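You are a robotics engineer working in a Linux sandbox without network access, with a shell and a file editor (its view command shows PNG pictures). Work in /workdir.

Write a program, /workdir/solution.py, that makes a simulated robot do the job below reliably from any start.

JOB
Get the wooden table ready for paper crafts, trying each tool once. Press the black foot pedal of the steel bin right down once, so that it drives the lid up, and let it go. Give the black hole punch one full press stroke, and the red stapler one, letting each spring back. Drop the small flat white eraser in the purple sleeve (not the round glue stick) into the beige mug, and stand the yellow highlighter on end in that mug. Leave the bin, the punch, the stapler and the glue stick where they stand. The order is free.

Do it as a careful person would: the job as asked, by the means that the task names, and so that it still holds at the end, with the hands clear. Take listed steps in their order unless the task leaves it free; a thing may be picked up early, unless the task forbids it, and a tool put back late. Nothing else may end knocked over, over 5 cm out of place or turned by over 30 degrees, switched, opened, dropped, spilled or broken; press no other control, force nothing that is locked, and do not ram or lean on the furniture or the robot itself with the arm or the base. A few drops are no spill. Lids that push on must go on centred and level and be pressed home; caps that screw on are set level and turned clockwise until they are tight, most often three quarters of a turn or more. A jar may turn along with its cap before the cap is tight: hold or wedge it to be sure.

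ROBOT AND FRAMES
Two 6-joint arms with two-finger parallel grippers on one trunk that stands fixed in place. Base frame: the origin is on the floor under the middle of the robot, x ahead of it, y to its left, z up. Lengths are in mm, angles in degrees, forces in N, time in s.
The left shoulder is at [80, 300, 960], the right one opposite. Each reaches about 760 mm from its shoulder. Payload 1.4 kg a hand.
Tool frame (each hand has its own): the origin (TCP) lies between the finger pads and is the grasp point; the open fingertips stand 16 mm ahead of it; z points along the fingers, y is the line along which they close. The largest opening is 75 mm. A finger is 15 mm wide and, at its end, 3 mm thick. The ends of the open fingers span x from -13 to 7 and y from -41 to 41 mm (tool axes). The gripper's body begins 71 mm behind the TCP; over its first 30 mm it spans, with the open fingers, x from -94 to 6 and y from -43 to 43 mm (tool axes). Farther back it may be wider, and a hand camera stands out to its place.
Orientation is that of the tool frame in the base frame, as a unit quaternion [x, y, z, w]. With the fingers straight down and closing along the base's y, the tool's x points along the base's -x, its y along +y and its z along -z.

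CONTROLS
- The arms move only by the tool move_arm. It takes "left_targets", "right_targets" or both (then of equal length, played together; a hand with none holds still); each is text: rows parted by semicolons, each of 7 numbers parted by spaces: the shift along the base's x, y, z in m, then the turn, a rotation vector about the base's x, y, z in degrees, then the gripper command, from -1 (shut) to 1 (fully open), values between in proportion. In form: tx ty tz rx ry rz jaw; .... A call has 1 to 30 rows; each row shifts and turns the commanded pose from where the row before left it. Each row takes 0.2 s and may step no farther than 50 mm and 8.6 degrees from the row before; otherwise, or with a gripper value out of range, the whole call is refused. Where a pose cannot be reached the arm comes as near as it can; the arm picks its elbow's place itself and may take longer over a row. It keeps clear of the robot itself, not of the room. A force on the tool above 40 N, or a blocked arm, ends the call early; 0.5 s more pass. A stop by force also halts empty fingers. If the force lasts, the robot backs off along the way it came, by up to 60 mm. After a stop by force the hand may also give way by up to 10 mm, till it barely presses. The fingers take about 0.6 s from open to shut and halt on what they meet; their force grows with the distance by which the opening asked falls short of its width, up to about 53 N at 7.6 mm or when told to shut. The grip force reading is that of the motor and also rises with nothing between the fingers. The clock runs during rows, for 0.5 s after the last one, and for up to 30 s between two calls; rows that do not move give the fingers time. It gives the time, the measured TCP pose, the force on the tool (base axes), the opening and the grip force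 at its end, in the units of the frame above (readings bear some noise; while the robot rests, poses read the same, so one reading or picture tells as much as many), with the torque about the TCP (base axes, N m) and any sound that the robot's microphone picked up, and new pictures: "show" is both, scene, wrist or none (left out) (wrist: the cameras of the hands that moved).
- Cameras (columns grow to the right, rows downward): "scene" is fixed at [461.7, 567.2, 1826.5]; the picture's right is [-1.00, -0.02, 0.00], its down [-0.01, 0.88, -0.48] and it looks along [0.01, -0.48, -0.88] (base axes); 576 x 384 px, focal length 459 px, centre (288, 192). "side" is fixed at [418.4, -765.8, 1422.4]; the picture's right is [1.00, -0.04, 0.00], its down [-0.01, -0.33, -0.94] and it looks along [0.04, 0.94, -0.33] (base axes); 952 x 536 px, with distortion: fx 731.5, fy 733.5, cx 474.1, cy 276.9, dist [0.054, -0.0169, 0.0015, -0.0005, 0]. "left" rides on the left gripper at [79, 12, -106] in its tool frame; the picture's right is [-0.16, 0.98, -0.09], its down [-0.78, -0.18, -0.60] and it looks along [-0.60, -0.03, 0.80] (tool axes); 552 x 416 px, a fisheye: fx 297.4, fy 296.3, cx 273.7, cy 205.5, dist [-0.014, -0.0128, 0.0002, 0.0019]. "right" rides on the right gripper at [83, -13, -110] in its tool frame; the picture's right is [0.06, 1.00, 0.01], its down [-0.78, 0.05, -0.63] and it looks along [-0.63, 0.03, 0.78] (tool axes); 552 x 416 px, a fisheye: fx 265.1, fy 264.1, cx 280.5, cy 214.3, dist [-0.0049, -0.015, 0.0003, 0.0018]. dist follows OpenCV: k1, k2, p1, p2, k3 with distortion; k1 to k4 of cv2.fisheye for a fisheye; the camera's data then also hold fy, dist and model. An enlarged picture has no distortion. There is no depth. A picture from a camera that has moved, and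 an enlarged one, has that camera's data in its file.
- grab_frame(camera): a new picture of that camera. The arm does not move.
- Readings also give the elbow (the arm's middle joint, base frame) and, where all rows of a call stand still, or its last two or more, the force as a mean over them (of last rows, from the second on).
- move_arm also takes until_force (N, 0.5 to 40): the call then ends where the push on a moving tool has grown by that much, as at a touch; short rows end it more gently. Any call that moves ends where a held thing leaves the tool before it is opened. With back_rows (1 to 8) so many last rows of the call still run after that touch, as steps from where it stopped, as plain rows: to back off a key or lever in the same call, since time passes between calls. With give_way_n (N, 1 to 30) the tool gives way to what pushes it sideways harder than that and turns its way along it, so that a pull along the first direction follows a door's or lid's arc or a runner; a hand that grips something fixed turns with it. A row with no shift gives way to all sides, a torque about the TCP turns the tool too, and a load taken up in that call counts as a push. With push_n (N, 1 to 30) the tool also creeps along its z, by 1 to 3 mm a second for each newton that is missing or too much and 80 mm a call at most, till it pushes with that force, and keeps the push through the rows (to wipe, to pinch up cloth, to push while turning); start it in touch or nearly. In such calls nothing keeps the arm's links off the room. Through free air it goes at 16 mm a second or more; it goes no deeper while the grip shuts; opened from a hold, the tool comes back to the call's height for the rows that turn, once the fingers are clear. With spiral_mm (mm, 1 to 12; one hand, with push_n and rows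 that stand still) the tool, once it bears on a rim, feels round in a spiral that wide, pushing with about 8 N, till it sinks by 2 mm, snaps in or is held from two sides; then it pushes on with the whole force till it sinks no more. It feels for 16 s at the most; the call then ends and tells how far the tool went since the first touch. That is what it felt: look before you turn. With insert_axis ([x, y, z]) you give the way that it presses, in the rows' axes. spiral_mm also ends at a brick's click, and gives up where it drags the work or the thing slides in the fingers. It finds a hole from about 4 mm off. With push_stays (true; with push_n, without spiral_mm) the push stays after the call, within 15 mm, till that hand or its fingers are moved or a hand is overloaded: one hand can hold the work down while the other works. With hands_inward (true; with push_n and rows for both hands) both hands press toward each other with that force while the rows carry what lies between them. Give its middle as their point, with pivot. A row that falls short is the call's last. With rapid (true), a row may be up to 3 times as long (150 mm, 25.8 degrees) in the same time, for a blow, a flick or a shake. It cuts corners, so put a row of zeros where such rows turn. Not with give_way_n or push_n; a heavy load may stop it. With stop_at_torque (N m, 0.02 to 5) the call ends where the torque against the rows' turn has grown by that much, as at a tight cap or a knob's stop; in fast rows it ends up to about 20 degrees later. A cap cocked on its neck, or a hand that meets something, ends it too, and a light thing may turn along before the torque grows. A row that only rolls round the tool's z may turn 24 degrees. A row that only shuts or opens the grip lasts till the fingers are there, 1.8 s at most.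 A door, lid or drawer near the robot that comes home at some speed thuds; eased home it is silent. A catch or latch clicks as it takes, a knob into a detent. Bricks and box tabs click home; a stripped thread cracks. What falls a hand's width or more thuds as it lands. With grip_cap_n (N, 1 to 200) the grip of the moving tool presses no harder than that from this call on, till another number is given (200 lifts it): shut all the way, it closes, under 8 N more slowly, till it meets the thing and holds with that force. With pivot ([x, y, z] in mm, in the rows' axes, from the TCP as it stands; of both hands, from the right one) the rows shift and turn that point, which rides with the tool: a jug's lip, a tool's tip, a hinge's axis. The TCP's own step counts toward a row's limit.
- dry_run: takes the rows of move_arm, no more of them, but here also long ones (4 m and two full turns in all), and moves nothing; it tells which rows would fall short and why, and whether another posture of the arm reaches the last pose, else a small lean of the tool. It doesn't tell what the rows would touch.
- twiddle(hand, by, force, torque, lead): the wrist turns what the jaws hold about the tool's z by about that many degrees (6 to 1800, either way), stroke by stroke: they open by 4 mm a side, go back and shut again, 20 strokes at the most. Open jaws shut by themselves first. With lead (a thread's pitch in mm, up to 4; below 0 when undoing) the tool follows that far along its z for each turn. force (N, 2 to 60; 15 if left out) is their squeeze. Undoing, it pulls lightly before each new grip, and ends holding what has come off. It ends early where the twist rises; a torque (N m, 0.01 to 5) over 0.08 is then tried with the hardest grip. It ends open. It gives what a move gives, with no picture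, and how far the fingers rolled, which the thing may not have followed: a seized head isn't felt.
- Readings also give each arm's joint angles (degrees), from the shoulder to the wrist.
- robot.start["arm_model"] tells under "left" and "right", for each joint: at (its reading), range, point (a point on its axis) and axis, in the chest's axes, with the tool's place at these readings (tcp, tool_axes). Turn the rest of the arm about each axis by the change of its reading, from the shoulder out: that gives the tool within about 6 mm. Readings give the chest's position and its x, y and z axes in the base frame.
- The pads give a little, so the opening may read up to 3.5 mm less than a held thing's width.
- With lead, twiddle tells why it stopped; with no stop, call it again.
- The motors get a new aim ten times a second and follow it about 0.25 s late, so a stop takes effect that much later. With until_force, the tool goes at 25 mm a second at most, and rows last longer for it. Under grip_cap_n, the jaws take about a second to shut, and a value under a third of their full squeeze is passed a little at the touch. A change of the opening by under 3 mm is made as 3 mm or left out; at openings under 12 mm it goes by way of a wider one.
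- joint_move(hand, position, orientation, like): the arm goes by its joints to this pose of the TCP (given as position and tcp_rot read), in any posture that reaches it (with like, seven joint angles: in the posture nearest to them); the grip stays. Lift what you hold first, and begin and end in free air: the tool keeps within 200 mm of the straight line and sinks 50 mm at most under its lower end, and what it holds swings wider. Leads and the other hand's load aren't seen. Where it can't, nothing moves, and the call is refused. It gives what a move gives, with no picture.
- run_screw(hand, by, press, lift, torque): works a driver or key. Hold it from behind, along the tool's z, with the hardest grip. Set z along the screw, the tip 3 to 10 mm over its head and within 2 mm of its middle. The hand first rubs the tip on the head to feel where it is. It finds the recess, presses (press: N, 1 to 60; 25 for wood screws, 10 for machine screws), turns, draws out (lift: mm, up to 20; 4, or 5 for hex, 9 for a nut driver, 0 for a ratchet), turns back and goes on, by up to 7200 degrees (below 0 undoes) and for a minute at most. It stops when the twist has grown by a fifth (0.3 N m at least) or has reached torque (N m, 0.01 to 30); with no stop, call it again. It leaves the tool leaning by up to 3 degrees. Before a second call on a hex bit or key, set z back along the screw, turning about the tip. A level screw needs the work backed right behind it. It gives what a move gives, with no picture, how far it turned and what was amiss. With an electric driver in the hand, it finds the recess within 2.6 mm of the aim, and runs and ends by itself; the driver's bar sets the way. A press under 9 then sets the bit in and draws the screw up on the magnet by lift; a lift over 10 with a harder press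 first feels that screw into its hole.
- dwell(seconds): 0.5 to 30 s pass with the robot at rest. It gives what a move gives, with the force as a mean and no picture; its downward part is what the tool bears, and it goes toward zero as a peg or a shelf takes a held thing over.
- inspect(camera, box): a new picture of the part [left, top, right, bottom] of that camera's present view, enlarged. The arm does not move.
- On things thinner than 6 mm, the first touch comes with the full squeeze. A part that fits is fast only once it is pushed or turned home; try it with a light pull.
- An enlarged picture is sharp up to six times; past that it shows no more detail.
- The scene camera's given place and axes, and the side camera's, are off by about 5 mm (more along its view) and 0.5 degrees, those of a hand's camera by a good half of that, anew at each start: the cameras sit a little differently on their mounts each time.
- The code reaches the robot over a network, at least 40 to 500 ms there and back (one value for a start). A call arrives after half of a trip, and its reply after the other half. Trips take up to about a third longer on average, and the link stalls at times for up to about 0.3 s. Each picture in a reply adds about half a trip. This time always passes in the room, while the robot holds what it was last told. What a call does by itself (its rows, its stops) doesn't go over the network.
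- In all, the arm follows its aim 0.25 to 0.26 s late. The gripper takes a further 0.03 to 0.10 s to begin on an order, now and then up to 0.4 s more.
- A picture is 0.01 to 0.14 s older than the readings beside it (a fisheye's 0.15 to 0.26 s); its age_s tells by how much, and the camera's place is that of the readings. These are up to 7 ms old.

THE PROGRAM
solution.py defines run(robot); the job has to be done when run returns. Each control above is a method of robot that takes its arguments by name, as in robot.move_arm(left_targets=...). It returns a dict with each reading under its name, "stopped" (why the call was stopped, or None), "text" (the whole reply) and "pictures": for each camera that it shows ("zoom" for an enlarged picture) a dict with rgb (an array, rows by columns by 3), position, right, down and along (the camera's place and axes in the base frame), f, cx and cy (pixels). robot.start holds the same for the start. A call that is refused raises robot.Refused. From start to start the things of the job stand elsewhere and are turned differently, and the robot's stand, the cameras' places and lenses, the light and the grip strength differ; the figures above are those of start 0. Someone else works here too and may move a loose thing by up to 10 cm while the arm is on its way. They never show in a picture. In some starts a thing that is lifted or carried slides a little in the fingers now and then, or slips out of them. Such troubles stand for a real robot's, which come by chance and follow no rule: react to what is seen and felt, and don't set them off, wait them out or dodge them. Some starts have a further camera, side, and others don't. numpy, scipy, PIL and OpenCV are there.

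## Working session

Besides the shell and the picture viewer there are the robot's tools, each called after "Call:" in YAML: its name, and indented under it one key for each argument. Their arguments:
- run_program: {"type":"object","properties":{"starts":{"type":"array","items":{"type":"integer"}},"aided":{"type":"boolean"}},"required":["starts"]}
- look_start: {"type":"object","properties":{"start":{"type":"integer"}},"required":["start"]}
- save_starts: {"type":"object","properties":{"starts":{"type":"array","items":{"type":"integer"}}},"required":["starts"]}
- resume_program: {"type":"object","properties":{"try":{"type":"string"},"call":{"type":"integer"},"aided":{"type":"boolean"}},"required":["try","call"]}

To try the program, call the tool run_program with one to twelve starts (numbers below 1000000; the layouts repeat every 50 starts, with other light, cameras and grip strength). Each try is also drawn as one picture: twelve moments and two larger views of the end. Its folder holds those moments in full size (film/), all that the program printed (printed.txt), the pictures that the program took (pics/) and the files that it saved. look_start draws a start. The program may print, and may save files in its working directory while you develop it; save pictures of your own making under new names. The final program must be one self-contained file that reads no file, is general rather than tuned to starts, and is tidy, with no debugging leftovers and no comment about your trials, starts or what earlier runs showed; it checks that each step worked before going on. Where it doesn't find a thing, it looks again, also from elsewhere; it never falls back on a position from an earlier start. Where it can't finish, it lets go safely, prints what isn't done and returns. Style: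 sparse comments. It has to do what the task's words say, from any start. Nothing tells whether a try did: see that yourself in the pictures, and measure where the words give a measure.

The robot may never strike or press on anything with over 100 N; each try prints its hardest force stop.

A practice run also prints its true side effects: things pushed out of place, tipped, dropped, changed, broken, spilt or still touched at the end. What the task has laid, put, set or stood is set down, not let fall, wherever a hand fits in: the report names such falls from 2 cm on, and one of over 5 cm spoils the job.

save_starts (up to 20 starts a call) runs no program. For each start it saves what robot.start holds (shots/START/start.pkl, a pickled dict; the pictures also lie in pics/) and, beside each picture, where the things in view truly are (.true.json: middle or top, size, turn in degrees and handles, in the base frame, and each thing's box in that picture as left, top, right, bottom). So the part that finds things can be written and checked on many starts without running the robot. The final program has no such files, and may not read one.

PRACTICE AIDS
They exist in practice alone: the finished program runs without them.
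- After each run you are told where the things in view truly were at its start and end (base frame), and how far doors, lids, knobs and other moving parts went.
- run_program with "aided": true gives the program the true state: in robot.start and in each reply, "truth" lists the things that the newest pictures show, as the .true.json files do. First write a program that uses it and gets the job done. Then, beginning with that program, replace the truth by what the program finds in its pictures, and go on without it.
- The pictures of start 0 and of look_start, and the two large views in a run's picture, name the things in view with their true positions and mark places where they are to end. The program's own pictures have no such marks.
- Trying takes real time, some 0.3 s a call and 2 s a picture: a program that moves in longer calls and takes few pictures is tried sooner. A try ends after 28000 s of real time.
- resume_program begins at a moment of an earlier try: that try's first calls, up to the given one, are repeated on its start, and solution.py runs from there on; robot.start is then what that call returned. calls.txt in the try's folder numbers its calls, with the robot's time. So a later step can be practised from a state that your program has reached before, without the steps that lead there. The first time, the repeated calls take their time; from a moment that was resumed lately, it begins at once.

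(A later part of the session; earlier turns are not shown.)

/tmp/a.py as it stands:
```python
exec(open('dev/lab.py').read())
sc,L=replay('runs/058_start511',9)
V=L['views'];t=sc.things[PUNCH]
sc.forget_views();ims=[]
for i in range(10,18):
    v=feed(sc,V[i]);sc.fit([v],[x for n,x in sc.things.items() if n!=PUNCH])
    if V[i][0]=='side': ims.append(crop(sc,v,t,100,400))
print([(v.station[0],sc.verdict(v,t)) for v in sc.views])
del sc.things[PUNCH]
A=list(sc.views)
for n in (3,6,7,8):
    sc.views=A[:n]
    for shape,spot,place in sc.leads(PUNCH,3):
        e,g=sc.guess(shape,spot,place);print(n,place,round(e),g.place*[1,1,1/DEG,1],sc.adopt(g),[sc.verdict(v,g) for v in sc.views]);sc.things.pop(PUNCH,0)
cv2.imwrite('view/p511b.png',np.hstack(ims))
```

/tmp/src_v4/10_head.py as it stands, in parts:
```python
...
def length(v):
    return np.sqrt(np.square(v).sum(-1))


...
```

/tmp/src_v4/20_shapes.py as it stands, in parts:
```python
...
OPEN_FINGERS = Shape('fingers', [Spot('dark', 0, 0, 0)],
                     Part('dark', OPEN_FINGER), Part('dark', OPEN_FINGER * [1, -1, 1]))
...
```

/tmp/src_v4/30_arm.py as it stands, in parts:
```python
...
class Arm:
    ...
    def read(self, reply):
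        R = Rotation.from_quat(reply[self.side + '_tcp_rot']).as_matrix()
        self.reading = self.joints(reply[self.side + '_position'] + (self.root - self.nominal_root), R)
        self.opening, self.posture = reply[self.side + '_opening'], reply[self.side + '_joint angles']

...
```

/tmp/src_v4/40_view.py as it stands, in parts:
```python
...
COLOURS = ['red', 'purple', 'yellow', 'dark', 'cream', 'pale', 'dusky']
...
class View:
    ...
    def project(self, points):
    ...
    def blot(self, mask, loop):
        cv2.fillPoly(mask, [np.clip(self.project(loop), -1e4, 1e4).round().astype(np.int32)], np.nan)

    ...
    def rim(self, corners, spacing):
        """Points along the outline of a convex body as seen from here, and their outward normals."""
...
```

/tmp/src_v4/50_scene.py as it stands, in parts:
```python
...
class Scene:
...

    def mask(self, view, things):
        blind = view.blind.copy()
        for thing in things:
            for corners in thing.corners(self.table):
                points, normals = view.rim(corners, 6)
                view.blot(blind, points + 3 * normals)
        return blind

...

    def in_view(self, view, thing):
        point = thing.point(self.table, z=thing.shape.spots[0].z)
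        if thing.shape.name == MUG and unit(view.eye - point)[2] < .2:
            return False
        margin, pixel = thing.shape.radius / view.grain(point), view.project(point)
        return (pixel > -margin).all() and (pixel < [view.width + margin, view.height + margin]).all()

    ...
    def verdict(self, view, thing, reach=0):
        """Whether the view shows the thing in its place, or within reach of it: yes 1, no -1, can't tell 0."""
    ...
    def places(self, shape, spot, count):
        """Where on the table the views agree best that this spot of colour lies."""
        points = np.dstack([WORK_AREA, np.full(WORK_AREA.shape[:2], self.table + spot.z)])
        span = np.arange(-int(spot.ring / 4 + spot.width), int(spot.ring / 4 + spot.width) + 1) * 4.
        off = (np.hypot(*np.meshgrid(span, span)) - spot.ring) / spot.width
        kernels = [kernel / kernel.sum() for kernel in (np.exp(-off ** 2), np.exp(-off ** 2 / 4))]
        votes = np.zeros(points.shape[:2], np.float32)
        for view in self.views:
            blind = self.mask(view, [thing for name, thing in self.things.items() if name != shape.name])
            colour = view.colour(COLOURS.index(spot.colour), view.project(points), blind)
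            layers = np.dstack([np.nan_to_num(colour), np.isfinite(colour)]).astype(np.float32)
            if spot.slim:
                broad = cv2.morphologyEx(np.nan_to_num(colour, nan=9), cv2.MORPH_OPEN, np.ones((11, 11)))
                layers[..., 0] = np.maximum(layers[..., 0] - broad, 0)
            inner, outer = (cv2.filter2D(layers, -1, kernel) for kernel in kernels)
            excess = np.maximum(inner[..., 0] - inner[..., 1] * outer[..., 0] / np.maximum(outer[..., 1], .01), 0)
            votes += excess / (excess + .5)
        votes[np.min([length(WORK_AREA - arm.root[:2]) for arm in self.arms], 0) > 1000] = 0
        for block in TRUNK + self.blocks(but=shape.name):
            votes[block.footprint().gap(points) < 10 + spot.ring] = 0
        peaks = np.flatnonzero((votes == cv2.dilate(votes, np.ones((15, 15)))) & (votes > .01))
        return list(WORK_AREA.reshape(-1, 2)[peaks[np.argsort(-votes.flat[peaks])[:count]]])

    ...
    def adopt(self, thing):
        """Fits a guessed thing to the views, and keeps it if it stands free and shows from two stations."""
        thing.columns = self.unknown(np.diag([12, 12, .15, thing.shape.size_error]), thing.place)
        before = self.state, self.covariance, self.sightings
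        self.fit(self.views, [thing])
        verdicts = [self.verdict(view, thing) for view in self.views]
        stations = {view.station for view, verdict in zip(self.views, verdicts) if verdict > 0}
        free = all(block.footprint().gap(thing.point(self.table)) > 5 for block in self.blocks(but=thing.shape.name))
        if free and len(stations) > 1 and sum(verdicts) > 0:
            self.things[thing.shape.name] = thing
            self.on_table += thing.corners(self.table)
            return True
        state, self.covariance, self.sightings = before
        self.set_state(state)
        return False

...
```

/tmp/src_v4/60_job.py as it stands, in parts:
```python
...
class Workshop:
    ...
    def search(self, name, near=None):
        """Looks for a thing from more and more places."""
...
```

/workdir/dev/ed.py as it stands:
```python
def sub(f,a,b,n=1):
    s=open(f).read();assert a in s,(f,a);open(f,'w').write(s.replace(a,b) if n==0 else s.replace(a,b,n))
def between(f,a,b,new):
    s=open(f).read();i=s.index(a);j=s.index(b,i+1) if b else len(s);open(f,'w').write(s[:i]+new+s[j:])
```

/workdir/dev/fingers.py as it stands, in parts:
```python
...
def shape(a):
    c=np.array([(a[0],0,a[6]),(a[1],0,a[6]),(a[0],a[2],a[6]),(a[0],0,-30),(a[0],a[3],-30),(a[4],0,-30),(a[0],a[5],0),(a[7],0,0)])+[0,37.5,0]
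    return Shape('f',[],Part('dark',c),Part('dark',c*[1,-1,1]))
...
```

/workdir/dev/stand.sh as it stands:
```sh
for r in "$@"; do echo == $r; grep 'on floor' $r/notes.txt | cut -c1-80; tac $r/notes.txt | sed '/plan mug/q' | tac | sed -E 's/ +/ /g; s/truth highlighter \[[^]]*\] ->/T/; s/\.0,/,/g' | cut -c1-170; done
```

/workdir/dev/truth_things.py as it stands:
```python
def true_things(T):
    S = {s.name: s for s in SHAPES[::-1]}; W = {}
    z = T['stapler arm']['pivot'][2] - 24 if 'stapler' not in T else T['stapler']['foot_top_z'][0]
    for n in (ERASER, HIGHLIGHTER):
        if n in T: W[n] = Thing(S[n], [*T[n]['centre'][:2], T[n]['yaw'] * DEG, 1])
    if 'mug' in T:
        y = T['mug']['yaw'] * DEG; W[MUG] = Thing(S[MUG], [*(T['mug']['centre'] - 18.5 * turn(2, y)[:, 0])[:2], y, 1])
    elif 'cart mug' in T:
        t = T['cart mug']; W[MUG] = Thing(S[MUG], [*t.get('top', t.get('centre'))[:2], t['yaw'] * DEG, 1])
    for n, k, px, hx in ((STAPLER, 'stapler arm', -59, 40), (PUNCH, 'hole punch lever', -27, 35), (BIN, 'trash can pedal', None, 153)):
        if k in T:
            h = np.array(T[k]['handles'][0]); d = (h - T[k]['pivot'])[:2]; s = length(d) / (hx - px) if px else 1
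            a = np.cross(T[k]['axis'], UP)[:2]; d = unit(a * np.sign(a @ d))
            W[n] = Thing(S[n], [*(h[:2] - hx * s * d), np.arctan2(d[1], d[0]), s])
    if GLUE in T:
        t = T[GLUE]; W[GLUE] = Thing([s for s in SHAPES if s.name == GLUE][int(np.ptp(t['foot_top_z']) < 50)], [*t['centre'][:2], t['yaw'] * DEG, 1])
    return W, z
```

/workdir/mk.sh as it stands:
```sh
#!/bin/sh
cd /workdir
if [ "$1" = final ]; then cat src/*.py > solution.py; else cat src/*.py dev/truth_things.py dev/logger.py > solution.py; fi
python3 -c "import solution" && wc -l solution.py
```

```bash
cd /workdir && python3 - <<'E'
exec(open('/workdir/dev/ed.py').read())
f='src/50_scene.py'
between(f,"    def mask(self, view, things):","    def in_view(self",'''    def mask(self, view, but, within=np.inf, colour=''):
        """The view's mask, with the other things that stand within this distance and all parts of this colour."""
        blind = view.blind.copy()
        for name, thing in self.things.items():
            for part, corners in zip(thing.shape.parts, thing.corners(self.table)):
                if name != but and (length(thing.place[:2] - view.eye[:2]) < within or part.colour == colour):
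                    points, normals = view.rim(corners, 6)
                    view.blot(blind, points + 3 * normals)
        return blind

    def blind_to(self, view, thing):
        """A thing's edges show neither behind another thing nor against its own colour."""
        if thing.shape is OPEN_FINGERS:
            return view.blind
        return self.mask(view, thing.shape.name, length(thing.place[:2] - view.eye[:2]), thing.shape.parts[0].colour)

''')
sub(f,"""            blind = self.mask(view, [thing for name, thing in self.things.items() if name != shape.name])
            colour = view.colour(COLOURS.index(spot.colour), view.project(points), blind)
""","""            colour = view.colour(COLOURS.index(spot.colour), view.project(points), self.mask(view, shape.name))
""")
sub(f,"""        verdicts = [self.verdict(view, thing) for view in self.views]
        stations = {view.station for view, verdict in zip(self.views, verdicts) if verdict > 0}
""","""        verdicts = [verdict for _, verdict in {(view.station, self.verdict(view, thing)) for view in self.views}]
""")
sub(f,"if free and len(stations) > 1 and sum(verdicts) > 0:","if free and verdicts.count(1) > 1 and sum(verdicts) > 0:")
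E
grep -n "\.mask(" src/*.py; python3 /tmp/a.py; ./mk.sh; awk 'length>120' src/*.py
```

```text
src/50_scene.py:186:        return self.mask(view, thing.shape.name, length(thing.place[:2] - view.eye[:2]), thing.shape.parts[0].colour)
src/50_scene.py:290:            colour = view.colour(COLOURS.index(spot.colour), view.project(points), self.mask(view, shape.name))
[('left', 1), ('scene', 0), ('side', 0), ('left', 1), ('scene', 0), ('side', 0), ('right', 1), ('left', 0)]
3 [662. 124.] 34 [662.  124.  240.7   1. ] False [1, 0, 0]
3 [142. 336.] 5 [142.  336.   93.2   1. ] False [0, -1, -1]
3 [ 146. -192.] 3 [ 146.  -192.    -3.9    1. ] False [0, -1, -1]
6 [666. 124.] 86 [666.  124.  236.8   1. ] True [1, 0, 0, 1, 0, 0]
6 [142. 336.] 6 [142.  336.   93.2   1. ] False [0, -1, -1, 0, 0, -1]
6 [354. 352.] 18 [354.  352.  186.4   1. ] False [0, -1, 0, 0, 0, 0]
7 [666. 120.] 117 [666.  120.  240.7   1. ] True [1, 0, 0, 1, 0, 0, 1]
7 [142. 336.] 6 [142.  336.   93.2   1. ] False [0, -1, -1, 0, 0, -1, 0]
7 [354. 352.] 18 [354.  352.  182.5   1. ] False [0, -1, 0, 0, 0, 0, 0]
8 [666. 120.] 141 [666.  120.  240.7   1. ] True [1, 0, 0, 1, 0, 0, 1, 0]
8 [830. 176.] 1 [830.  176.  182.5   1. ] False [-1, -1, 0, -1, -1, 0, -1, -1]
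8 [142. 336.] 6 [142.  336.   93.2   1. ] False [0, -1, -1, 0, 0, -1, 0, 0]
1618 solution.py
```

```bash
cd /workdir && ./mk.sh final && cp solution.py /tmp/final_v5.py && rm -rf /tmp/src_v5 && cp -r src /tmp/src_v5; df -h /workdir | tail -1
```

```text
1511 solution.py
/dev/vda        252G   12G   70G  15% /
```

Call:
run_program:
  starts: [511,561,502,505,508,510,514,516,519,522,527,533]

```text
start 511: the program ran to its end; ended at 271 s after 168 calls; force stops 0; side effects: none; picture: runs/059_start511/film.png
truly, at the start (base frame, mm): trash can pedal middle [663.0, 21.0, 938.0], turned to -0.0 degrees (shut 0.0, open 6.0); hole punch lever middle [695.0, 108.0, 955.0], turned to -0.0 degrees (shut 0.0, open 16.0); stapler arm middle [546.0, 48.0, 937.0], turned to -0.0 degrees (shut 0.0, open 9.0); eraser middle [488.0, 182.0, 904.0], turned -55.0 degrees; highlighter middle [562.0, 407.0, 907.0], turned -122.0 degrees; mug middle [608.0, 267.0, 949.0], turned 38.0 degrees; stapler middle [545.0, 50.0, 913.0], turned -71.0 degrees; trash can middle [752.0, -100.0, 1071.0], turned -144.0 degrees; hole punch middle [700.0, 116.0, 917.0], turned -31.0 degrees
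truly, at the end (base frame, mm): trash can pedal middle [663.0, 21.0, 938.0], turned to -0.0 degrees (shut 0.0, open 6.0); hole punch lever middle [695.0, 108.0, 955.0], turned to -0.0 degrees (shut 0.0, open 16.0); stapler arm middle [546.0, 49.0, 937.0], turned to -0.0 degrees (shut 0.0, open 9.0); eraser middle [590.0, 254.0, 909.0], turned -47.0 degrees; cart mug top [593.0, 256.0, 904.0], turned 38.0 degrees; highlighter middle [618.0, 270.0, 965.0], turned -2.0 degrees; mug middle [608.0, 267.0, 949.0], turned 38.0 degrees; stapler middle [545.0, 50.0, 913.0], turned -71.0 degrees
truly, parts that move: trash can pedal turns from 0 (shut) to 6 (open) degrees: -0 at the start, -0 to 6.5 on the way, -0 at the end; hole punch lever turns from 0 (shut) to 16 (open) degrees: -0 at the start, -0 to 16 on the way, -0 at the end; stapler arm turns from 0 (shut) to 9 (open) degrees: -0 at the start, -0 to 9 on the way, -0 at the end; trash can lid turns from 0 (shut) to 94 (open) degrees: -0 at the start, -0 to 8.6 on the way, -0 at the end
Done.

start 561: the program ran to its end; ended at 310 s after 166 calls; force stops 0; side effects: none; picture: runs/059_start561/film.png
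truly, at the start (base frame, mm): trash can pedal middle [663.0, 21.0, 938.0], turned to -0.0 degrees (shut 0.0, open 6.0); hole punch lever middle [695.0, 108.0, 955.0], turned to -0.0 degrees (shut 0.0, open 16.0); stapler arm middle [546.0, 48.0, 937.0], turned to -0.0 degrees (shut 0.0, open 9.0); eraser middle [488.0, 182.0, 904.0], turned -55.0 degrees; cart mug top [593.0, 256.0, 904.0], turned 38.0 degrees; highlighter middle [562.0, 407.0, 907.0], turned -122.0 degrees; mug middle [608.0, 267.0, 949.0], turned 38.0 degrees; stapler middle [545.0, 50.0, 913.0], turned -71.0 degrees; trash can middle [752.0, -100.0, 1071.0], turned -144.0 degrees; hole punch middle [700.0, 116.0, 917.0], turned -31.0 degrees
truly, at the end (base frame, mm): trash can pedal middle [663.0, 21.0, 938.0], turned to -0.0 degrees (shut 0.0, open 6.0); hole punch lever middle [695.0, 108.0, 955.0], turned to -0.0 degrees (shut 0.0, open 16.0); stapler arm middle [546.0, 48.0, 937.0], turned to -0.0 degrees (shut 0.0, open 9.0); eraser middle [591.0, 239.0, 909.0], turned -1.0 degrees; cart mug top [593.0, 256.0, 904.0], turned 38.0 degrees; highlighter middle [594.0, 267.0, 965.0], turned -28.0 degrees; mug middle [608.0, 267.0, 949.0], turned 38.0 degrees; stapler middle [545.0, 50.0, 913.0], turned -71.0 degrees
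truly, parts that move: trash can pedal turns from 0 (shut) to 6 (open) degrees: -0 at the start, -0 to 6.5 on the way, -0 at the end; hole punch lever turns from 0 (shut) to 16 (open) degrees: -0 at the start, -0 to 16 on the way, -0 at the end; stapler arm turns from 0 (shut) to 9 (open) degrees: -0 at the start, -0 to 9 on the way, -0 at the end; trash can lid turns from 0 (shut) to 94 (open) degrees: -0 at the start, -0 to 10.7 on the way, -0 at the end
Done.

start 502: the program ran to its end; ended at 421 s after 227 calls; force stops 0; side effects: none; picture: runs/059_start502/film.png
truly, at the start (base frame, mm): trash can pedal middle [552.0, -68.0, 933.0], turned to -0.0 degrees (shut 0.0, open 6.0); hole punch lever middle [646.0, 112.0, 951.0], turned to -0.0 degrees (shut 0.0, open 16.0); stapler arm middle [498.0, 34.0, 935.0], turned to -0.0 degrees (shut 0.0, open 9.0); eraser middle [437.0, 174.0, 899.0], turned 145.0 degrees; cart mug top [532.0, 236.0, 899.0], turned 24.0 degrees; highlighter middle [501.0, 410.0, 902.0], turned 166.0 degrees; mug middle [549.0, 243.0, 944.0], turned 24.0 degrees; stapler middle [497.0, 35.0, 910.0], turned -75.0 degrees; trash can middle [665.0, -166.0, 1066.0], turned -131.0 degrees; hole punch middle [654.0, 105.0, 913.0], turned -129.0 degrees
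truly, at the end (base frame, mm): trash can pedal middle [552.0, -68.0, 933.0], turned to -0.0 degrees (shut 0.0, open 6.0); hole punch lever middle [646.0, 112.0, 951.0], turned to -0.0 degrees (shut 0.0, open 16.0); stapler arm middle [498.0, 34.0, 935.0], turned to -0.0 degrees (shut 0.0, open 9.0); eraser middle [536.0, 219.0, 904.0], turned -157.0 degrees; cart mug top [532.0, 236.0, 899.0], turned 24.0 degrees; highlighter middle [517.0, 243.0, 960.0], turned -28.0 degrees; mug middle [549.0, 243.0, 944.0], turned 24.0 degrees; stapler middle [497.0, 35.0, 910.0], turned -75.0 degrees; trash can middle [665.0, -166.0, 1066.0], turned -131.0 degrees; hole punch middle [654.0, 105.0, 913.0], turned -129.0 degrees
truly, parts that move: trash can pedal turns from 0 (shut) to 6 (open) degrees: -0 at the start, -0 to 6.5 on the way, -0 at the end; hole punch lever turns from 0 (shut) to 16 (open) degrees: -0 at the start, -0 to 16 on the way, -0 at the end; stapler arm turns from 0 (shut) to 9 (open) degrees: -0 at the start, -0 to 9 on the way, -0 at the end; trash can lid turns from 0 (shut) to 94 (open) degrees: -0 at the start, -0 to 31.9 on the way, -0 at the end
the left arm stopped in row 5 (left hand): the held thing left the tool; the commanded pose is now the measured one
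Done.

start 505: the program ran to its end; ended at 254 s after 159 calls; force stops 0; side effects: none; picture: runs/059_start505/film.png
truly, at the start (base frame, mm): trash can pedal middle [557.0, -141.0, 938.0], turned to -0.0 degrees (shut 0.0, open 6.0); hole punch lever middle [630.0, 97.0, 955.0], turned to -0.0 degrees (shut 0.0, open 16.0); stapler arm middle [486.0, 24.0, 940.0], turned to -0.0 degrees (shut 0.0, open 9.0); eraser middle [440.0, 156.0, 905.0], turned -19.0 degrees; cart mug top [533.0, 235.0, 904.0], turned -10.0 degrees; highlighter middle [434.0, 396.0, 908.0], turned 151.0 degrees; mug middle [551.0, 232.0, 949.0], turned -10.0 degrees; stapler middle [487.0, 25.0, 915.0], turned -134.0 degrees; trash can middle [685.0, -220.0, 1072.0], turned -121.0 degrees; hole punch middle [640.0, 96.0, 918.0], turned -94.0 degrees; glue stick middle [730.0, 301.0, 945.0], turned 95.0 degrees
truly, at the end (base frame, mm): trash can pedal middle [557.0, -141.0, 938.0], turned to -0.0 degrees (shut 0.0, open 6.0); hole punch lever middle [630.0, 97.0, 955.0], turned to -0.0 degrees (shut 0.0, open 16.0); stapler arm middle [486.0, 24.0, 940.0], turned to -0.0 degrees (shut 0.0, open 9.0); eraser middle [536.0, 225.0, 910.0], turned 29.0 degrees; cart mug top [533.0, 235.0, 904.0], turned -10.0 degrees; highlighter middle [519.0, 248.0, 965.0], turned -40.0 degrees; mug middle [551.0, 232.0, 949.0], turned -10.0 degrees; stapler middle [487.0, 25.0, 915.0], turned -134.0 degrees; trash can middle [685.0, -220.0, 1072.0], turned -121.0 degrees; hole punch middle [640.0, 96.0, 918.0], turned -94.0 degrees
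truly, parts that move: trash can pedal turns from 0 (shut) to 6 (open) degrees: -0 at the start, -0 to 6.5 on the way, -0 at the end; hole punch lever turns from 0 (shut) to 16 (open) degrees: -0 at the start, -0 to 16 on the way, -0 at the end; stapler arm turns from 0 (shut) to 9 (open) degrees: -0 at the start, -0 to 9 on the way, -0 at the end; trash can lid turns from 0 (shut) to 94 (open) degrees: -0 at the start, -0 to 34.8 on the way, -0 at the end
Done.

start 508: the program ran to its end; ended at 289 s after 173 calls; force stops 0; side effects: none; picture: runs/059_start508/film.png
truly, at the start (base frame, mm): trash can pedal middle [628.0, -206.0, 937.0], turned to -0.0 degrees (shut 0.0, open 6.0); hole punch lever middle [713.0, 63.0, 954.0], turned to -0.0 degrees (shut 0.0, open 16.0); stapler arm middle [569.0, -14.0, 942.0], turned to -0.0 degrees (shut 0.0, open 9.0); eraser middle [512.0, 128.0, 904.0], turned 78.0 degrees; cart mug top [637.0, 218.0, 903.0], turned 37.0 degrees; highlighter middle [618.0, 323.0, 907.0], turned 41.0 degrees; mug middle [652.0, 229.0, 948.0], turned 37.0 degrees; stapler middle [568.0, -13.0, 915.0], turned -63.0 degrees; hole punch middle [718.0, 72.0, 917.0], turned -31.0 degrees; trash can middle [778.0, -208.0, 1071.0], turned -91.0 degrees; glue stick middle [824.0, 241.0, 944.0], turned 153.0 degrees
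truly, at the end (base frame, mm): trash can pedal middle [628.0, -206.0, 937.0], turned to -0.0 degrees (shut 0.0, open 6.0); hole punch lever middle [713.0, 63.0, 954.0], turned to -0.0 degrees (shut 0.0, open 16.0); stapler arm middle [569.0, -14.0, 942.0], turned to -0.0 degrees (shut 0.0, open 9.0); eraser middle [637.0, 209.0, 909.0], turned -176.0 degrees; cart mug top [637.0, 218.0, 903.0], turned 37.0 degrees; highlighter middle [621.0, 234.0, 964.0], turned -24.0 degrees; mug middle [652.0, 229.0, 948.0], turned 37.0 degrees; stapler middle [568.0, -13.0, 915.0], turned -63.0 degrees
truly, parts that move: trash can pedal turns from 0 (shut) to 6 (open) degrees: -0 at the start, -0 to 6.5 on the way, -0 at the end; hole punch lever turns from 0 (shut) to 16 (open) degrees: -0 at the start, -0 to 16 on the way, -0 at the end; stapler arm turns from 0 (shut) to 9 (open) degrees: -0 at the start, -0 to 9 on the way, -0 at the end; trash can lid turns from 0 (shut) to 94 (open) degrees: -0 at the start, -0 to 25.4 on the way, -0 at the end
Done.

start 510: the program ran to its end; ended at 295 s after 172 calls; force stops 0; side effects: none; picture: runs/059_start510/film.png
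truly, at the start (base frame, mm): trash can pedal middle [485.0, -244.0, 933.0], turned to -0.0 degrees (shut 0.0, open 6.0); hole punch lever middle [670.0, 75.0, 949.0], turned to -0.0 degrees (shut 0.0, open 16.0); stapler arm middle [523.0, 13.0, 935.0], turned to -0.0 degrees (shut 0.0, open 9.0); eraser middle [480.0, 143.0, 900.0], turned 32.0 degrees; cart mug top [588.0, 216.0, 899.0], turned -18.0 degrees; highlighter middle [524.0, 468.0, 903.0], turned -7.0 degrees; mug middle [605.0, 211.0, 944.0], turned -18.0 degrees; trash can middle [635.0, -242.0, 1067.0], turned -89.0 degrees; stapler middle [523.0, 14.0, 910.0], turned -67.0 degrees; hole punch middle [676.0, 83.0, 912.0], turned -37.0 degrees
truly, at the end (base frame, mm): trash can pedal middle [485.0, -244.0, 933.0], turned to -0.0 degrees (shut 0.0, open 6.0); hole punch lever middle [670.0, 75.0, 949.0], turned to -0.0 degrees (shut 0.0, open 16.0); stapler arm middle [523.0, 13.0, 935.0], turned to -0.0 degrees (shut 0.0, open 9.0); eraser middle [595.0, 206.0, 905.0], turned 24.0 degrees; cart mug top [588.0, 216.0, 899.0], turned -18.0 degrees; highlighter middle [577.0, 228.0, 960.0], turned -20.0 degrees; mug middle [605.0, 211.0, 944.0], turned -18.0 degrees; trash can middle [635.0, -242.0, 1067.0], turned -89.0 degrees; trash can lid middle [634.0, -242.0, 1257.0], turned to -0.0 degrees (shut 0.0, open 94.0); stapler middle [523.0, 14.0, 910.0], turned -67.0 degrees
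truly, parts that move: trash can pedal turns from 0 (shut) to 6 (open) degrees: -0 at the start, -0 to 6.5 on the way, -0 at the end; hole punch lever turns from 0 (shut) to 16 (open) degrees: -0 at the start, -0 to 16 on the way, -0 at the end; stapler arm turns from 0 (shut) to 9 (open) degrees: -0 at the start, -0 to 9 on the way, -0 at the end; trash can lid turns from 0 (shut) to 94 (open) degrees: -0 at the start, -0 to 21.5 on the way, -0 at the end
Done.

start 514: the program ran to its end; ended at 261 s after 173 calls; force stops 0; side effects: none; picture: runs/059_start514/film.png
truly, at the start (base frame, mm): trash can pedal middle [664.0, -172.0, 933.0], turned to -0.0 degrees (shut 0.0, open 6.0); hole punch lever middle [701.0, 5.0, 948.0], turned to -0.0 degrees (shut 0.0, open 16.0); stapler arm middle [542.0, -48.0, 934.0], turned to -0.0 degrees (shut 0.0, open 9.0); eraser middle [510.0, 134.0, 900.0], turned 121.0 degrees; cart mug top [635.0, 139.0, 899.0], turned -13.0 degrees; highlighter middle [548.0, 239.0, 902.0], turned -165.0 degrees; mug middle [652.0, 135.0, 944.0], turned -13.0 degrees; stapler middle [541.0, -47.0, 910.0], turned -54.0 degrees; hole punch middle [711.0, 4.0, 912.0], turned -95.0 degrees; trash can middle [737.0, -303.0, 1066.0], turned -151.0 degrees
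truly, at the end (base frame, mm): trash can pedal middle [664.0, -172.0, 933.0], turned to -0.0 degrees (shut 0.0, open 6.0); hole punch lever middle [701.0, 5.0, 948.0], turned to -0.0 degrees (shut 0.0, open 16.0); stapler arm middle [542.0, -48.0, 934.0], turned to -0.0 degrees (shut 0.0, open 9.0); eraser middle [648.0, 145.0, 905.0], turned 133.0 degrees; cart mug top [635.0, 139.0, 899.0], turned -13.0 degrees; highlighter middle [654.0, 140.0, 957.0], turned -154.0 degrees; stapler middle [541.0, -47.0, 910.0], turned -54.0 degrees; mug middle [652.0, 135.0, 944.0], turned -13.0 degrees
truly, parts that move: trash can pedal turns from 0 (shut) to 6 (open) degrees: -0 at the start, -0 to 6.5 on the way, -0 at the end; hole punch lever turns from 0 (shut) to 16 (open) degrees: -0 at the start, -0 to 16 on the way, -0 at the end; stapler arm turns from 0 (shut) to 9 (open) degrees: -0 at the start, -0 to 9 on the way, -0 at the end; trash can lid turns from 0 (shut) to 94 (open) degrees: -0 at the start, -0 to 37.3 on the way, -0 at the end
Done.

start 516: the program ran to its end; ended at 265 s after 168 calls; force stops 0; side effects: none; picture: runs/059_start516/film.png
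truly, at the start (base frame, mm): trash can pedal middle [649.0, -38.0, 939.0], turned to -0.0 degrees (shut 0.0, open 6.0); hole punch lever middle [680.0, 160.0, 954.0], turned to -0.0 degrees (shut 0.0, open 16.0); stapler arm middle [532.0, 73.0, 942.0], turned to -0.0 degrees (shut 0.0, open 9.0); eraser middle [472.0, 252.0, 906.0], turned 156.0 degrees; cart mug top [568.0, 275.0, 905.0], turned 64.0 degrees; highlighter middle [449.0, 422.0, 909.0], turned 21.0 degrees; mug middle [576.0, 291.0, 950.0], turned 64.0 degrees; stapler middle [531.0, 75.0, 917.0], turned -53.0 degrees; hole punch middle [688.0, 165.0, 918.0], turned -59.0 degrees
truly, at the end (base frame, mm): trash can pedal middle [649.0, -38.0, 939.0], turned to -0.0 degrees (shut 0.0, open 6.0); hole punch lever middle [680.0, 160.0, 954.0], turned to -0.0 degrees (shut 0.0, open 16.0); stapler arm middle [532.0, 73.0, 942.0], turned to -0.0 degrees (shut 0.0, open 9.0); eraser middle [574.0, 285.0, 911.0], turned 133.0 degrees; cart mug top [568.0, 275.0, 905.0], turned 64.0 degrees; highlighter middle [552.0, 266.0, 966.0], turned 25.0 degrees; mug middle [576.0, 291.0, 950.0], turned 64.0 degrees; stapler middle [531.0, 75.0, 917.0], turned -53.0 degrees; hole punch middle [688.0, 165.0, 918.0], turned -59.0 degrees
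truly, parts that move: trash can pedal turns from 0 (shut) to 6 (open) degrees: -0 at the start, -0 to 6.5 on the way, -0 at the end; hole punch lever turns from 0 (shut) to 16 (open) degrees: -0 at the start, -0 to 16 on the way, -0 at the end; stapler arm turns from 0 (shut) to 9 (open) degrees: -0 at the start, -0 to 9 on the way, -0 at the end; trash can lid turns from 0 (shut) to 94 (open) degrees: -0 at the start, -0 to 39.8 on the way, -0 at the end
Done.

start 519: the program ran to its end; ended at 260 s after 147 calls; force stops 0; side effects: none; picture: runs/059_start519/film.png
truly, at the start (base frame, mm): trash can pedal middle [556.0, -254.0, 938.0], turned to -0.0 degrees (shut 0.0, open 6.0); hole punch lever middle [684.0, 31.0, 957.0], turned to -0.0 degrees (shut 0.0, open 16.0); stapler arm middle [520.0, -38.0, 941.0], turned to -0.0 degrees (shut 0.0, open 9.0); eraser middle [481.0, 111.0, 905.0], turned 6.0 degrees; cart mug top [642.0, 227.0, 904.0], turned 54.0 degrees; highlighter middle [580.0, 350.0, 908.0], turned 64.0 degrees; stapler middle [521.0, -37.0, 916.0], turned -127.0 degrees; mug middle [653.0, 242.0, 949.0], turned 54.0 degrees; trash can middle [692.0, -191.0, 1072.0], turned -65.0 degrees
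truly, at the end (base frame, mm): trash can pedal middle [556.0, -254.0, 938.0], turned to -0.0 degrees (shut 0.0, open 6.0); hole punch lever middle [684.0, 31.0, 957.0], turned to -0.0 degrees (shut 0.0, open 16.0); stapler arm middle [520.0, -38.0, 941.0], turned to -0.0 degrees (shut 0.0, open 9.0); eraser middle [654.0, 231.0, 915.0], turned -55.0 degrees; cart mug top [642.0, 227.0, 904.0], turned 54.0 degrees; highlighter middle [630.0, 225.0, 965.0], turned -30.0 degrees; stapler middle [521.0, -37.0, 916.0], turned -128.0 degrees; mug middle [653.0, 242.0, 949.0], turned 54.0 degrees; trash can middle [692.0, -191.0, 1072.0], turned -65.0 degrees
truly, parts that move: trash can pedal turns from 0 (shut) to 6 (open) degrees: -0 at the start, -0 to 6.5 on the way, -0 at the end; hole punch lever turns from 0 (shut) to 16 (open) degrees: -0 at the start, -0 to 16 on the way, -0 at the end; stapler arm turns from 0 (shut) to 9 (open) degrees: -0 at the start, -0 to 9 on the way, -0 at the end; trash can lid turns from 0 (shut) to 94 (open) degrees: -0 at the start, -0 to 25.7 on the way, -0 at the end
Done.

start 522: the program ran to its end; ended at 249 s after 168 calls; force stops 0; side effects: none; picture: runs/059_start522/film.png
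truly, at the start (base frame, mm): trash can pedal middle [551.0, -278.0, 933.0], turned to -0.0 degrees (shut 0.0, open 6.0); hole punch lever middle [737.0, -51.0, 950.0], turned to -0.0 degrees (shut 0.0, open 16.0); stapler arm middle [588.0, -80.0, 938.0], turned to -0.0 degrees (shut 0.0, open 9.0); eraser middle [548.0, 45.0, 900.0], turned 129.0 degrees; cart mug top [618.0, 180.0, 899.0], turned -4.0 degrees; highlighter middle [718.0, 308.0, 903.0], turned -16.0 degrees; mug middle [636.0, 178.0, 944.0], turned -4.0 degrees; stapler middle [589.0, -79.0, 911.0], turned -147.0 degrees; trash can middle [692.0, -330.0, 1066.0], turned -110.0 degrees; hole punch middle [746.0, -47.0, 912.0], turned -71.0 degrees
truly, at the end (base frame, mm): trash can pedal middle [551.0, -278.0, 933.0], turned to -0.0 degrees (shut 0.0, open 6.0); hole punch lever middle [737.0, -50.0, 950.0], turned to -0.0 degrees (shut 0.0, open 16.0); stapler arm middle [588.0, -80.0, 938.0], turned to -0.0 degrees (shut 0.0, open 9.0); eraser middle [612.0, 172.0, 905.0], turned 155.0 degrees; cart mug top [618.0, 180.0, 899.0], turned -4.0 degrees; highlighter middle [630.0, 195.0, 960.0], turned 43.0 degrees; mug middle [636.0, 178.0, 944.0], turned -4.0 degrees; stapler middle [589.0, -79.0, 911.0], turned -147.0 degrees; trash can middle [692.0, -330.0, 1066.0], turned -110.0 degrees
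truly, parts that move: trash can pedal turns from 0 (shut) to 6 (open) degrees: -0 at the start, -0 to 6.5 on the way, -0 at the end; hole punch lever turns from 0 (shut) to 16 (open) degrees: -0 at the start, -0 to 16 on the way, -0 at the end; stapler arm turns from 0 (shut) to 9 (open) degrees: -0 at the start, -0 to 9 on the way, -0 at the end; trash can lid turns from 0 (shut) to 94 (open) degrees: -0 at the start, -0 to 20.4 on the way, -0 at the end
Done.

start 527: the program ran to its end; ended at 264 s after 146 calls; force stops 0; side effects: none; picture: runs/059_start527/film.png
truly, at the start (base frame, mm): trash can pedal middle [557.0, -317.0, 941.0], turned to -0.0 degrees (shut 0.0, open 6.0); hole punch lever middle [639.0, -42.0, 958.0], turned to -0.0 degrees (shut 0.0, open 16.0); stapler arm middle [492.0, -106.0, 944.0], turned to -0.0 degrees (shut 0.0, open 9.0); eraser middle [416.0, 12.0, 908.0], turned 88.0 degrees; cart mug top [515.0, 92.0, 907.0], turned 25.0 degrees; highlighter middle [410.0, 164.0, 910.0], turned -98.0 degrees; stapler middle [492.0, -105.0, 918.0], turned -90.0 degrees; mug middle [531.0, 99.0, 952.0], turned 25.0 degrees; trash can middle [703.0, -352.0, 1074.0], turned -104.0 degrees; hole punch middle [648.0, -38.0, 920.0], turned -68.0 degrees
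truly, at the end (base frame, mm): trash can pedal middle [557.0, -317.0, 941.0], turned to -0.0 degrees (shut 0.0, open 6.0); hole punch lever middle [639.0, -42.0, 958.0], turned to -0.0 degrees (shut 0.0, open 16.0); stapler arm middle [492.0, -106.0, 944.0], turned to -0.0 degrees (shut 0.0, open 9.0); eraser middle [520.0, 84.0, 913.0], turned -177.0 degrees; cart mug top [515.0, 92.0, 907.0], turned 25.0 degrees; highlighter middle [507.0, 112.0, 968.0], turned -39.0 degrees; stapler middle [492.0, -105.0, 918.0], turned -90.0 degrees; mug middle [531.0, 99.0, 952.0], turned 25.0 degrees; trash can middle [703.0, -352.0, 1074.0], turned -104.0 degrees
truly, parts that move: trash can pedal turns from 0 (shut) to 6 (open) degrees: -0 at the start, -0 to 6.5 on the way, -0 at the end; hole punch lever turns from 0 (shut) to 16 (open) degrees: -0 at the start, -0 to 16 on the way, -0 at the end; stapler arm turns from 0 (shut) to 9 (open) degrees: -0 at the start, -0 to 9 on the way, -0 at the end; trash can lid turns from 0 (shut) to 94 (open) degrees: -0 at the start, -0 to 22.1 on the way, -0 at the end
Done.

start 533: the program ran to its end; ended at 254 s after 145 calls; force stops 0; side effects: none; picture: runs/059_start533/film.png
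truly, at the start (base frame, mm): trash can pedal middle [569.0, -222.0, 939.0], turned to -0.0 degrees (shut 0.0, open 6.0); hole punch lever middle [638.0, -1.0, 954.0], turned to -0.0 degrees (shut 0.0, open 16.0); stapler arm middle [495.0, -68.0, 939.0], turned to -0.0 degrees (shut 0.0, open 9.0); eraser middle [435.0, 66.0, 906.0], turned -87.0 degrees; cart mug top [542.0, 220.0, 905.0], turned 43.0 degrees; highlighter middle [489.0, 351.0, 909.0], turned -30.0 degrees; stapler middle [495.0, -67.0, 915.0], turned -97.0 degrees; mug middle [555.0, 233.0, 950.0], turned 43.0 degrees; trash can middle [677.0, -327.0, 1073.0], turned -134.0 degrees; hole punch middle [647.0, 3.0, 918.0], turned -67.0 degrees
truly, at the end (base frame, mm): trash can pedal middle [569.0, -222.0, 939.0], turned to -0.0 degrees (shut 0.0, open 6.0); hole punch lever middle [638.0, -1.0, 954.0], turned to -0.0 degrees (shut 0.0, open 16.0); stapler arm middle [495.0, -68.0, 939.0], turned to -0.0 degrees (shut 0.0, open 9.0); eraser middle [550.0, 224.0, 911.0], turned -40.0 degrees; cart mug top [542.0, 220.0, 905.0], turned 43.0 degrees; highlighter middle [534.0, 202.0, 966.0], turned 24.0 degrees; mug middle [555.0, 233.0, 950.0], turned 43.0 degrees; stapler middle [496.0, -67.0, 915.0], turned -97.0 degrees; trash can middle [677.0, -327.0, 1073.0], turned -134.0 degrees; trash can lid middle [676.0, -326.0, 1263.0], turned to -0.0 degrees (shut 0.0, open 94.0)
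truly, parts that move: trash can pedal turns from 0 (shut) to 6 (open) degrees: -0 at the start, -0 to 6.5 on the way, -0 at the end; hole punch lever turns from 0 (shut) to 16 (open) degrees: -0 at the start, -0 to 16 on the way, -0 at the end; stapler arm turns from 0 (shut) to 9 (open) degrees: -0 at the start, -0 to 9 on the way, -0 at the end; trash can lid turns from 0 (shut) to 94 (open) degrees: -0 at the start, -0 to 29 on the way, -0 at the end
Done.
```

```bash
cd /workdir && ./mk.sh
```

```text
1618 solution.py
```

Call:
run_program:
  starts: [501,507,514]
  aided: true

```text
start 501: the program ran to its end; ended at 345 s after 207 calls; force stops 0; side effects: none; picture: runs/060_start501/film.png
truly, at the start (base frame, mm): trash can pedal middle [714.0, -323.0, 949.0], turned to -0.0 degrees (shut 0.0, open 6.0); hole punch lever middle [757.0, 21.0, 967.0], turned to -0.0 degrees (shut 0.0, open 16.0); stapler arm middle [617.0, -59.0, 951.0], turned to -0.0 degrees (shut 0.0, open 9.0); eraser middle [549.0, 62.0, 916.0], turned -104.0 degrees; cart mug top [693.0, 140.0, 915.0], turned 71.0 degrees; highlighter middle [594.0, 293.0, 918.0], turned -141.0 degrees; stapler middle [616.0, -58.0, 926.0], turned -64.0 degrees; mug middle [699.0, 157.0, 960.0], turned 71.0 degrees
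truly, at the end (base frame, mm): trash can pedal middle [714.0, -323.0, 949.0], turned to -0.0 degrees (shut 0.0, open 6.0); hole punch lever middle [757.0, 21.0, 967.0], turned to -0.0 degrees (shut 0.0, open 16.0); stapler arm middle [617.0, -59.0, 951.0], turned to -0.0 degrees (shut 0.0, open 9.0); eraser middle [686.0, 136.0, 921.0], turned -4.0 degrees; cart mug top [693.0, 140.0, 915.0], turned 71.0 degrees; highlighter middle [696.0, 163.0, 976.0], turned 8.0 degrees; stapler middle [616.0, -58.0, 926.0], turned -64.0 degrees; mug middle [699.0, 157.0, 960.0], turned 71.0 degrees
truly, parts that move: trash can pedal turns from 0 (shut) to 6 (open) degrees: -0 at the start, -0 to 6.5 on the way, -0 at the end; hole punch lever turns from 0 (shut) to 16 (open) degrees: -0 at the start, -0 to 16 on the way, -0 at the end; stapler arm turns from 0 (shut) to 9 (open) degrees: -0 at the start, -0 to 9 on the way, -0 at the end; trash can lid turns from 0 (shut) to 94 (open) degrees: -0 at the start, -0 to 9 on the way, -0 at the end
the eraser left the hand over the mug and shows nowhere else, so the mug's wall hides it
Done.

start 507: the program ran to its end; ended at 270 s after 167 calls; force stops 0; side effects: none; picture: runs/060_start507/film.png
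truly, at the start (base frame, mm): trash can pedal middle [596.0, -463.0, 946.0], turned to -0.0 degrees (shut 0.0, open 6.0); hole punch lever middle [637.0, -112.0, 964.0], turned to -0.0 degrees (shut 0.0, open 16.0); stapler arm middle [503.0, -194.0, 949.0], turned to -0.0 degrees (shut 0.0, open 9.0); eraser middle [424.0, -17.0, 912.0], turned -34.0 degrees; cart mug top [553.0, 28.0, 912.0], turned 34.0 degrees; highlighter middle [463.0, 241.0, 915.0], turned -85.0 degrees; stapler middle [502.0, -193.0, 923.0], turned -52.0 degrees; mug middle [568.0, 38.0, 957.0], turned 34.0 degrees; hole punch middle [647.0, -111.0, 925.0], turned -81.0 degrees; trash can middle [709.0, -364.0, 1079.0], turned -49.0 degrees
truly, at the end (base frame, mm): trash can pedal middle [596.0, -463.0, 946.0], turned to -0.0 degrees (shut 0.0, open 6.0); hole punch lever middle [637.0, -112.0, 964.0], turned to -0.0 degrees (shut 0.0, open 16.0); stapler arm middle [503.0, -194.0, 949.0], turned to -0.0 degrees (shut 0.0, open 9.0); eraser middle [550.0, 10.0, 917.0], turned -10.0 degrees; cart mug top [552.0, 28.0, 912.0], turned 34.0 degrees; highlighter middle [551.0, 39.0, 973.0], turned -29.0 degrees; stapler middle [502.0, -193.0, 923.0], turned -52.0 degrees; mug middle [568.0, 38.0, 957.0], turned 34.0 degrees; trash can middle [709.0, -364.0, 1079.0], turned -49.0 degrees; hole punch middle [647.0, -111.0, 925.0], turned -81.0 degrees
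truly, parts that move: trash can pedal turns from 0 (shut) to 6 (open) degrees: -0 at the start, -0 to 6.5 on the way, -0 at the end; hole punch lever turns from 0 (shut) to 16 (open) degrees: -0 at the start, -0 to 16 on the way, -0 at the end; stapler arm turns from 0 (shut) to 9 (open) degrees: -0 at the start, -0 to 9 on the way, -0 at the end; trash can lid turns from 0 (shut) to 94 (open) degrees: -0 at the start, -0 to 32.4 on the way, -0 at the end
the eraser is not in the hand
Done.

start 514: the program ran to its end; ended at 247 s after 169 calls; force stops 0; side effects: none; picture: runs/060_start514/film.png
truly, at the start (base frame, mm): trash can pedal middle [664.0, -172.0, 933.0], turned to -0.0 degrees (shut 0.0, open 6.0); hole punch lever middle [701.0, 5.0, 948.0], turned to -0.0 degrees (shut 0.0, open 16.0); stapler arm middle [542.0, -48.0, 934.0], turned to -0.0 degrees (shut 0.0, open 9.0); eraser middle [510.0, 134.0, 900.0], turned 121.0 degrees; cart mug top [635.0, 139.0, 899.0], turned -13.0 degrees; highlighter middle [548.0, 239.0, 902.0], turned -165.0 degrees; mug middle [652.0, 135.0, 944.0], turned -13.0 degrees; stapler middle [541.0, -47.0, 910.0], turned -54.0 degrees; hole punch middle [711.0, 4.0, 912.0], turned -95.0 degrees; trash can middle [737.0, -303.0, 1066.0], turned -151.0 degrees
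truly, at the end (base frame, mm): trash can pedal middle [664.0, -172.0, 933.0], turned to -0.0 degrees (shut 0.0, open 6.0); hole punch lever middle [701.0, 5.0, 948.0], turned to -0.0 degrees (shut 0.0, open 16.0); stapler arm middle [542.0, -48.0, 934.0], turned to -0.0 degrees (shut 0.0, open 9.0); eraser middle [642.0, 150.0, 905.0], turned 166.0 degrees; cart mug top [635.0, 139.0, 899.0], turned -13.0 degrees; highlighter middle [625.0, 123.0, 960.0], turned -27.0 degrees; stapler middle [541.0, -47.0, 910.0], turned -54.0 degrees; mug middle [652.0, 135.0, 944.0], turned -13.0 degrees
truly, parts that move: trash can pedal turns from 0 (shut) to 6 (open) degrees: -0 at the start, -0 to 6.5 on the way, -0 at the end; hole punch lever turns from 0 (shut) to 16 (open) degrees: -0 at the start, -0 to 16 on the way, -0 at the end; stapler arm turns from 0 (shut) to 9 (open) degrees: -0 at the start, -0 to 9 on the way, -0 at the end; trash can lid turns from 0 (shut) to 94 (open) degrees: -0 at the start, -0 to 24.7 on the way, -0 at the end
Done.
```

```bash
cd /workdir && sh dev/stand.sh runs/060_start5*
```

```text
== runs/060_start501
[119|29] on floor [-6.4 -4.5  0. ] true [ -7.   -3.5 356. ] eye [-166.4   19.1  
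[191|61] plan mug left cost 43 tilt 54 bank 5 34 True inset 45 [-14.2 52.5 32.2 41.1 2.4 4.8]
[192|61] ODD 4.88 times; it has an f, cx and cy of its own
[193|62] ODD 3.19 times; it has an f, cx and cy of its own
[193|63] in hand highlighter [37.2 0. 35.1] 34 -> [37.2 0. 35.1] 34 true [38.5 -1. 33.4]
[193|63] STAND lean [-0. -5.5] at top [-14.3 -1.8] foot [ 0. 24. 5.8] closing [0.3 1. 0.1] mug [692.6 139.9] holds 34 34
[194|63] T [687, 157, 997.0] -91.0 90 [935, 1058.0]
[194|63] at [-2. 5.1 19.7] rot 2 lag 0 aimz -5 open 16.0 [-15.1, 3.6, -6.6] 
[195|63] T [696, 155, 976.0] -95.0 91 [915, 1038.0]
[195|63] at [-0.4 -3.8 0.1] rot 3 lag 1 aimz -5 open 16.0 [8.8, -3.2, 5.2] 
[196|63] at [-0.2 -2.7 0.2] rot 3 lag 1 aimz -5 open 16.0 [9, -2.4, 3.9] 
[197|63] at [-0.2 -1.9 0.2] rot 3 lag 2 aimz -5 open 16.0 [9.3, -3.4, 4.2] 
[198|63] at [-0.2 -0.2 -0. ] rot 3 lag 2 aimz -5 open 16.0 [8.8, -2, 3.9] 
[202|66] T [695, 161, 976.0] -95.0 90 [915, 1037.0]
[202|66] at [-1.2 -0.6 -0. ] rot 3 lag 2 aimz -5 open 33.0 [-1.2, 0.5, -1.1] 
[203|66] T [696, 163, 976.0] -4.0 90 [915, 1037.0]
[206|67] shows highlighter True
== runs/060_start507
[138|33] on floor [ -3.9 -17.  350. ] true [ -2.7 -17.7 350. ] eye [-44.   63.6 
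[154|38] plan mug left cost 10 tilt 59 bank 2 30 True inset 46 [-28.3 20.2 87.8 12.9 -0.5 2.3]
[155|38] ODD 3.25 times; it has an f, cx and cy of its own
[156|39] ODD 2.70 times; it has an f, cx and cy of its own
[156|40] in hand highlighter [39.8 0. 33.2] 30 -> [40.7 0. 32.1] 28 true [41.4 0.5 35.4]
[156|40] STAND lean [-0. -2.] at top [-0. -2.] foot [ 0. 12. 5.3] closing [0.5 0.9 0. ] mug [552. 28.6] holds 30 30
[157|40] T [549, 36, 976.0] 114.0 88 [915, 1038.0]
[157|40] at [-1.4 -0. 7.4] rot 1 lag 1 aimz 7 open 15.0 [7, -5.2, 2.6] 
[158|40] T [551, 36, 973.0] 107.0 88 [911, 1034.0]
[158|40] at [-0.1 -1. 3.3] rot 1 lag 1 aimz 4 open 15.0 [7.4, -5, 3.7] 
[162|43] at [ 0.6 -0.8 3.2] rot 1 lag 1 aimz 4 open 33.0 [4.6, -2.1, 1.8] 
[163|43] T [551, 39, 973.0] 20.0 90 [912, 1034.0]
[166|44] shows highlighter True
== runs/060_start514
[117|29] on floor [  7.1  11.  170. ] true [  8.   10.8 166. ] eye [-98.3 -61.7 
[157|40] plan mug left cost 19 tilt 70 bank -3 20 True inset 46 [ -7.4 34.2 78.5 2.2 -35.9 12.3]
[158|40] ODD 2.82 times; it has an f, cx and cy of its own
[159|41] ODD 2.24 times; it has an f, cx and cy of its own
[159|42] in hand highlighter [43.2 0. 25.5] 20 -> [43.2 0. 25.5] 20 true [42.7 -1.4 26.9]
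[159|42] STAND lean [2. 2.] at top [2. 2.] foot [ -8. -16. 5.4] closing [ 0.7 0.7 -0. ] mug [636.9 138.8] holds 20 20
[160|42] T [629, 128, 969.0] 32.0 88 [908, 1031.0]
[160|42] at [0.5 2.2 9.2] rot 1 lag 1 aimz 6 open 16.0 [5.2, 0.2, 1.1] 
[161|42] T [628, 126, 961.0] 33.0 89 [899, 1022.0]
[161|42] at [-0.3 -0.1 0.4] rot 1 lag 1 aimz 5 open 15.9 [-0.1, 1.3, -0.6] 
[164|44] T [625, 123, 960.0] -27.0 90 [899, 1021.0]
[164|44] at [ 0.7 -0.8 1.5] rot 0 lag 0 aimz 4 open 32.9 [3.7, 0.3, 0.9] 
[168|45] shows highlighter True
```

```bash
cd /workdir && cat > dev/topple.py <<'E'
import glob,re,sys,numpy as np
np.set_printoptions(precision=0,suppress=True)
num=lambda s:np.array(s.replace(',',' ').split(),float);n=0
for f in sorted(glob.glob('runs/0*/notes.txt')):
    if int(f[5:8])<int(sys.argv[1]): continue
    L=open(f).read().split('\n');I=[i for i,l in enumerate(L) if 'STAND' in l]
    if not I: continue
    m=re.search(r'lean \[(.*?)\].*foot \[(.*?)\] closing \[(.*?)\] mug \[(.*?)\]',L[I[-1]]);lean,foot,cl,mug=map(num,m.groups())
    T=None;st={};opened=False
    for l in L[I[-1]:]:
        m=re.search(r'truth highlighter \[.*?\] -> \[(.*?)\] (\S+) (\S+) \[(.*?)\]',l)
        if m: T=(num(m[1])[:2]-mug,abs(90-float(m[3])),num(m[4]))
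        m=re.search(r'at \[(.*?)\].* open (\S+)',l)
        if m and float(m[2])<25: st['held']=T
        elif m and not opened: st['open']=T;opened=True
    st['end']=T;n+=1
    if T and np.ptp(T[2])<121.5 or T and T[1]>5:
        print(f[5:-10],'lean',lean,'foot',foot[:2],'cl',cl[:2]*10,*[f'{k}{v[0]}t{v[1]:.0f}z{v[2][0]-T[2][0]:.0f}h{np.ptp(v[2]):.0f}' for k,v in st.items() if v])
print(n)
E
python3 dev/topple.py 30
```

```text
036_start372 lean [-2. -2.] foot [12. 20.] cl [-5.  9.] end[ 57. 206.]t24z0h96
036_start410 lean [-0. -6.] foot [ 4. 20.] cl [ 0. 10.] held[11. 11.]t2z14h124 open[-9. -0.]t24z0h115 end[-9. -0.]t24z0h115
043_start431 lean [2. 0.] foot [-16.   0.] cl [ 0. 10.] held[-17.   2.]t1z2h123 open[-2. 12.]t9z1h122 end[1. 3.]t5z0h107
047_start161 lean [6. 0.] foot [-12. -12.] cl [7. 7.] held[-9. -6.]t4z11h124 open[ 12. -12.]t15z0h120 end[ 12. -12.]t15z0h120
047_start176 lean [-6. -6.] foot [-8. 24.] cl [ 3. 10.] held[-12.  15.]t10z4h123 open[-23.  14.]t20z1h121 end[-21.  -4.]t19z0h119
047_start430 lean [-0.  6.] foot [ 20. -20.] cl [5. 9.] end[ -3. -11.]t34z0h111
050_start452 lean [ 2. -2.] foot [-12.  12.] cl [7. 7.] held[-13.  13.]t9z2h124 open[3. 1.]t36z0h109 end[3. 1.]t36z0h109
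050_start480 lean [ 0. -6.] foot [12. 24.] cl [-3. 10.] held[13. 19.]t5z7h124 open[-3.  6.]t24z0h109 end[-3.  6.]t24z0h109
051_start402 lean [6. 0.] foot [-24.   0.] cl [ 0. 10.] held[-21.  -0.]t9z8h124 open[ 4. -1.]t38z0h107 end[ 4. -1.]t38z0h107
39
```

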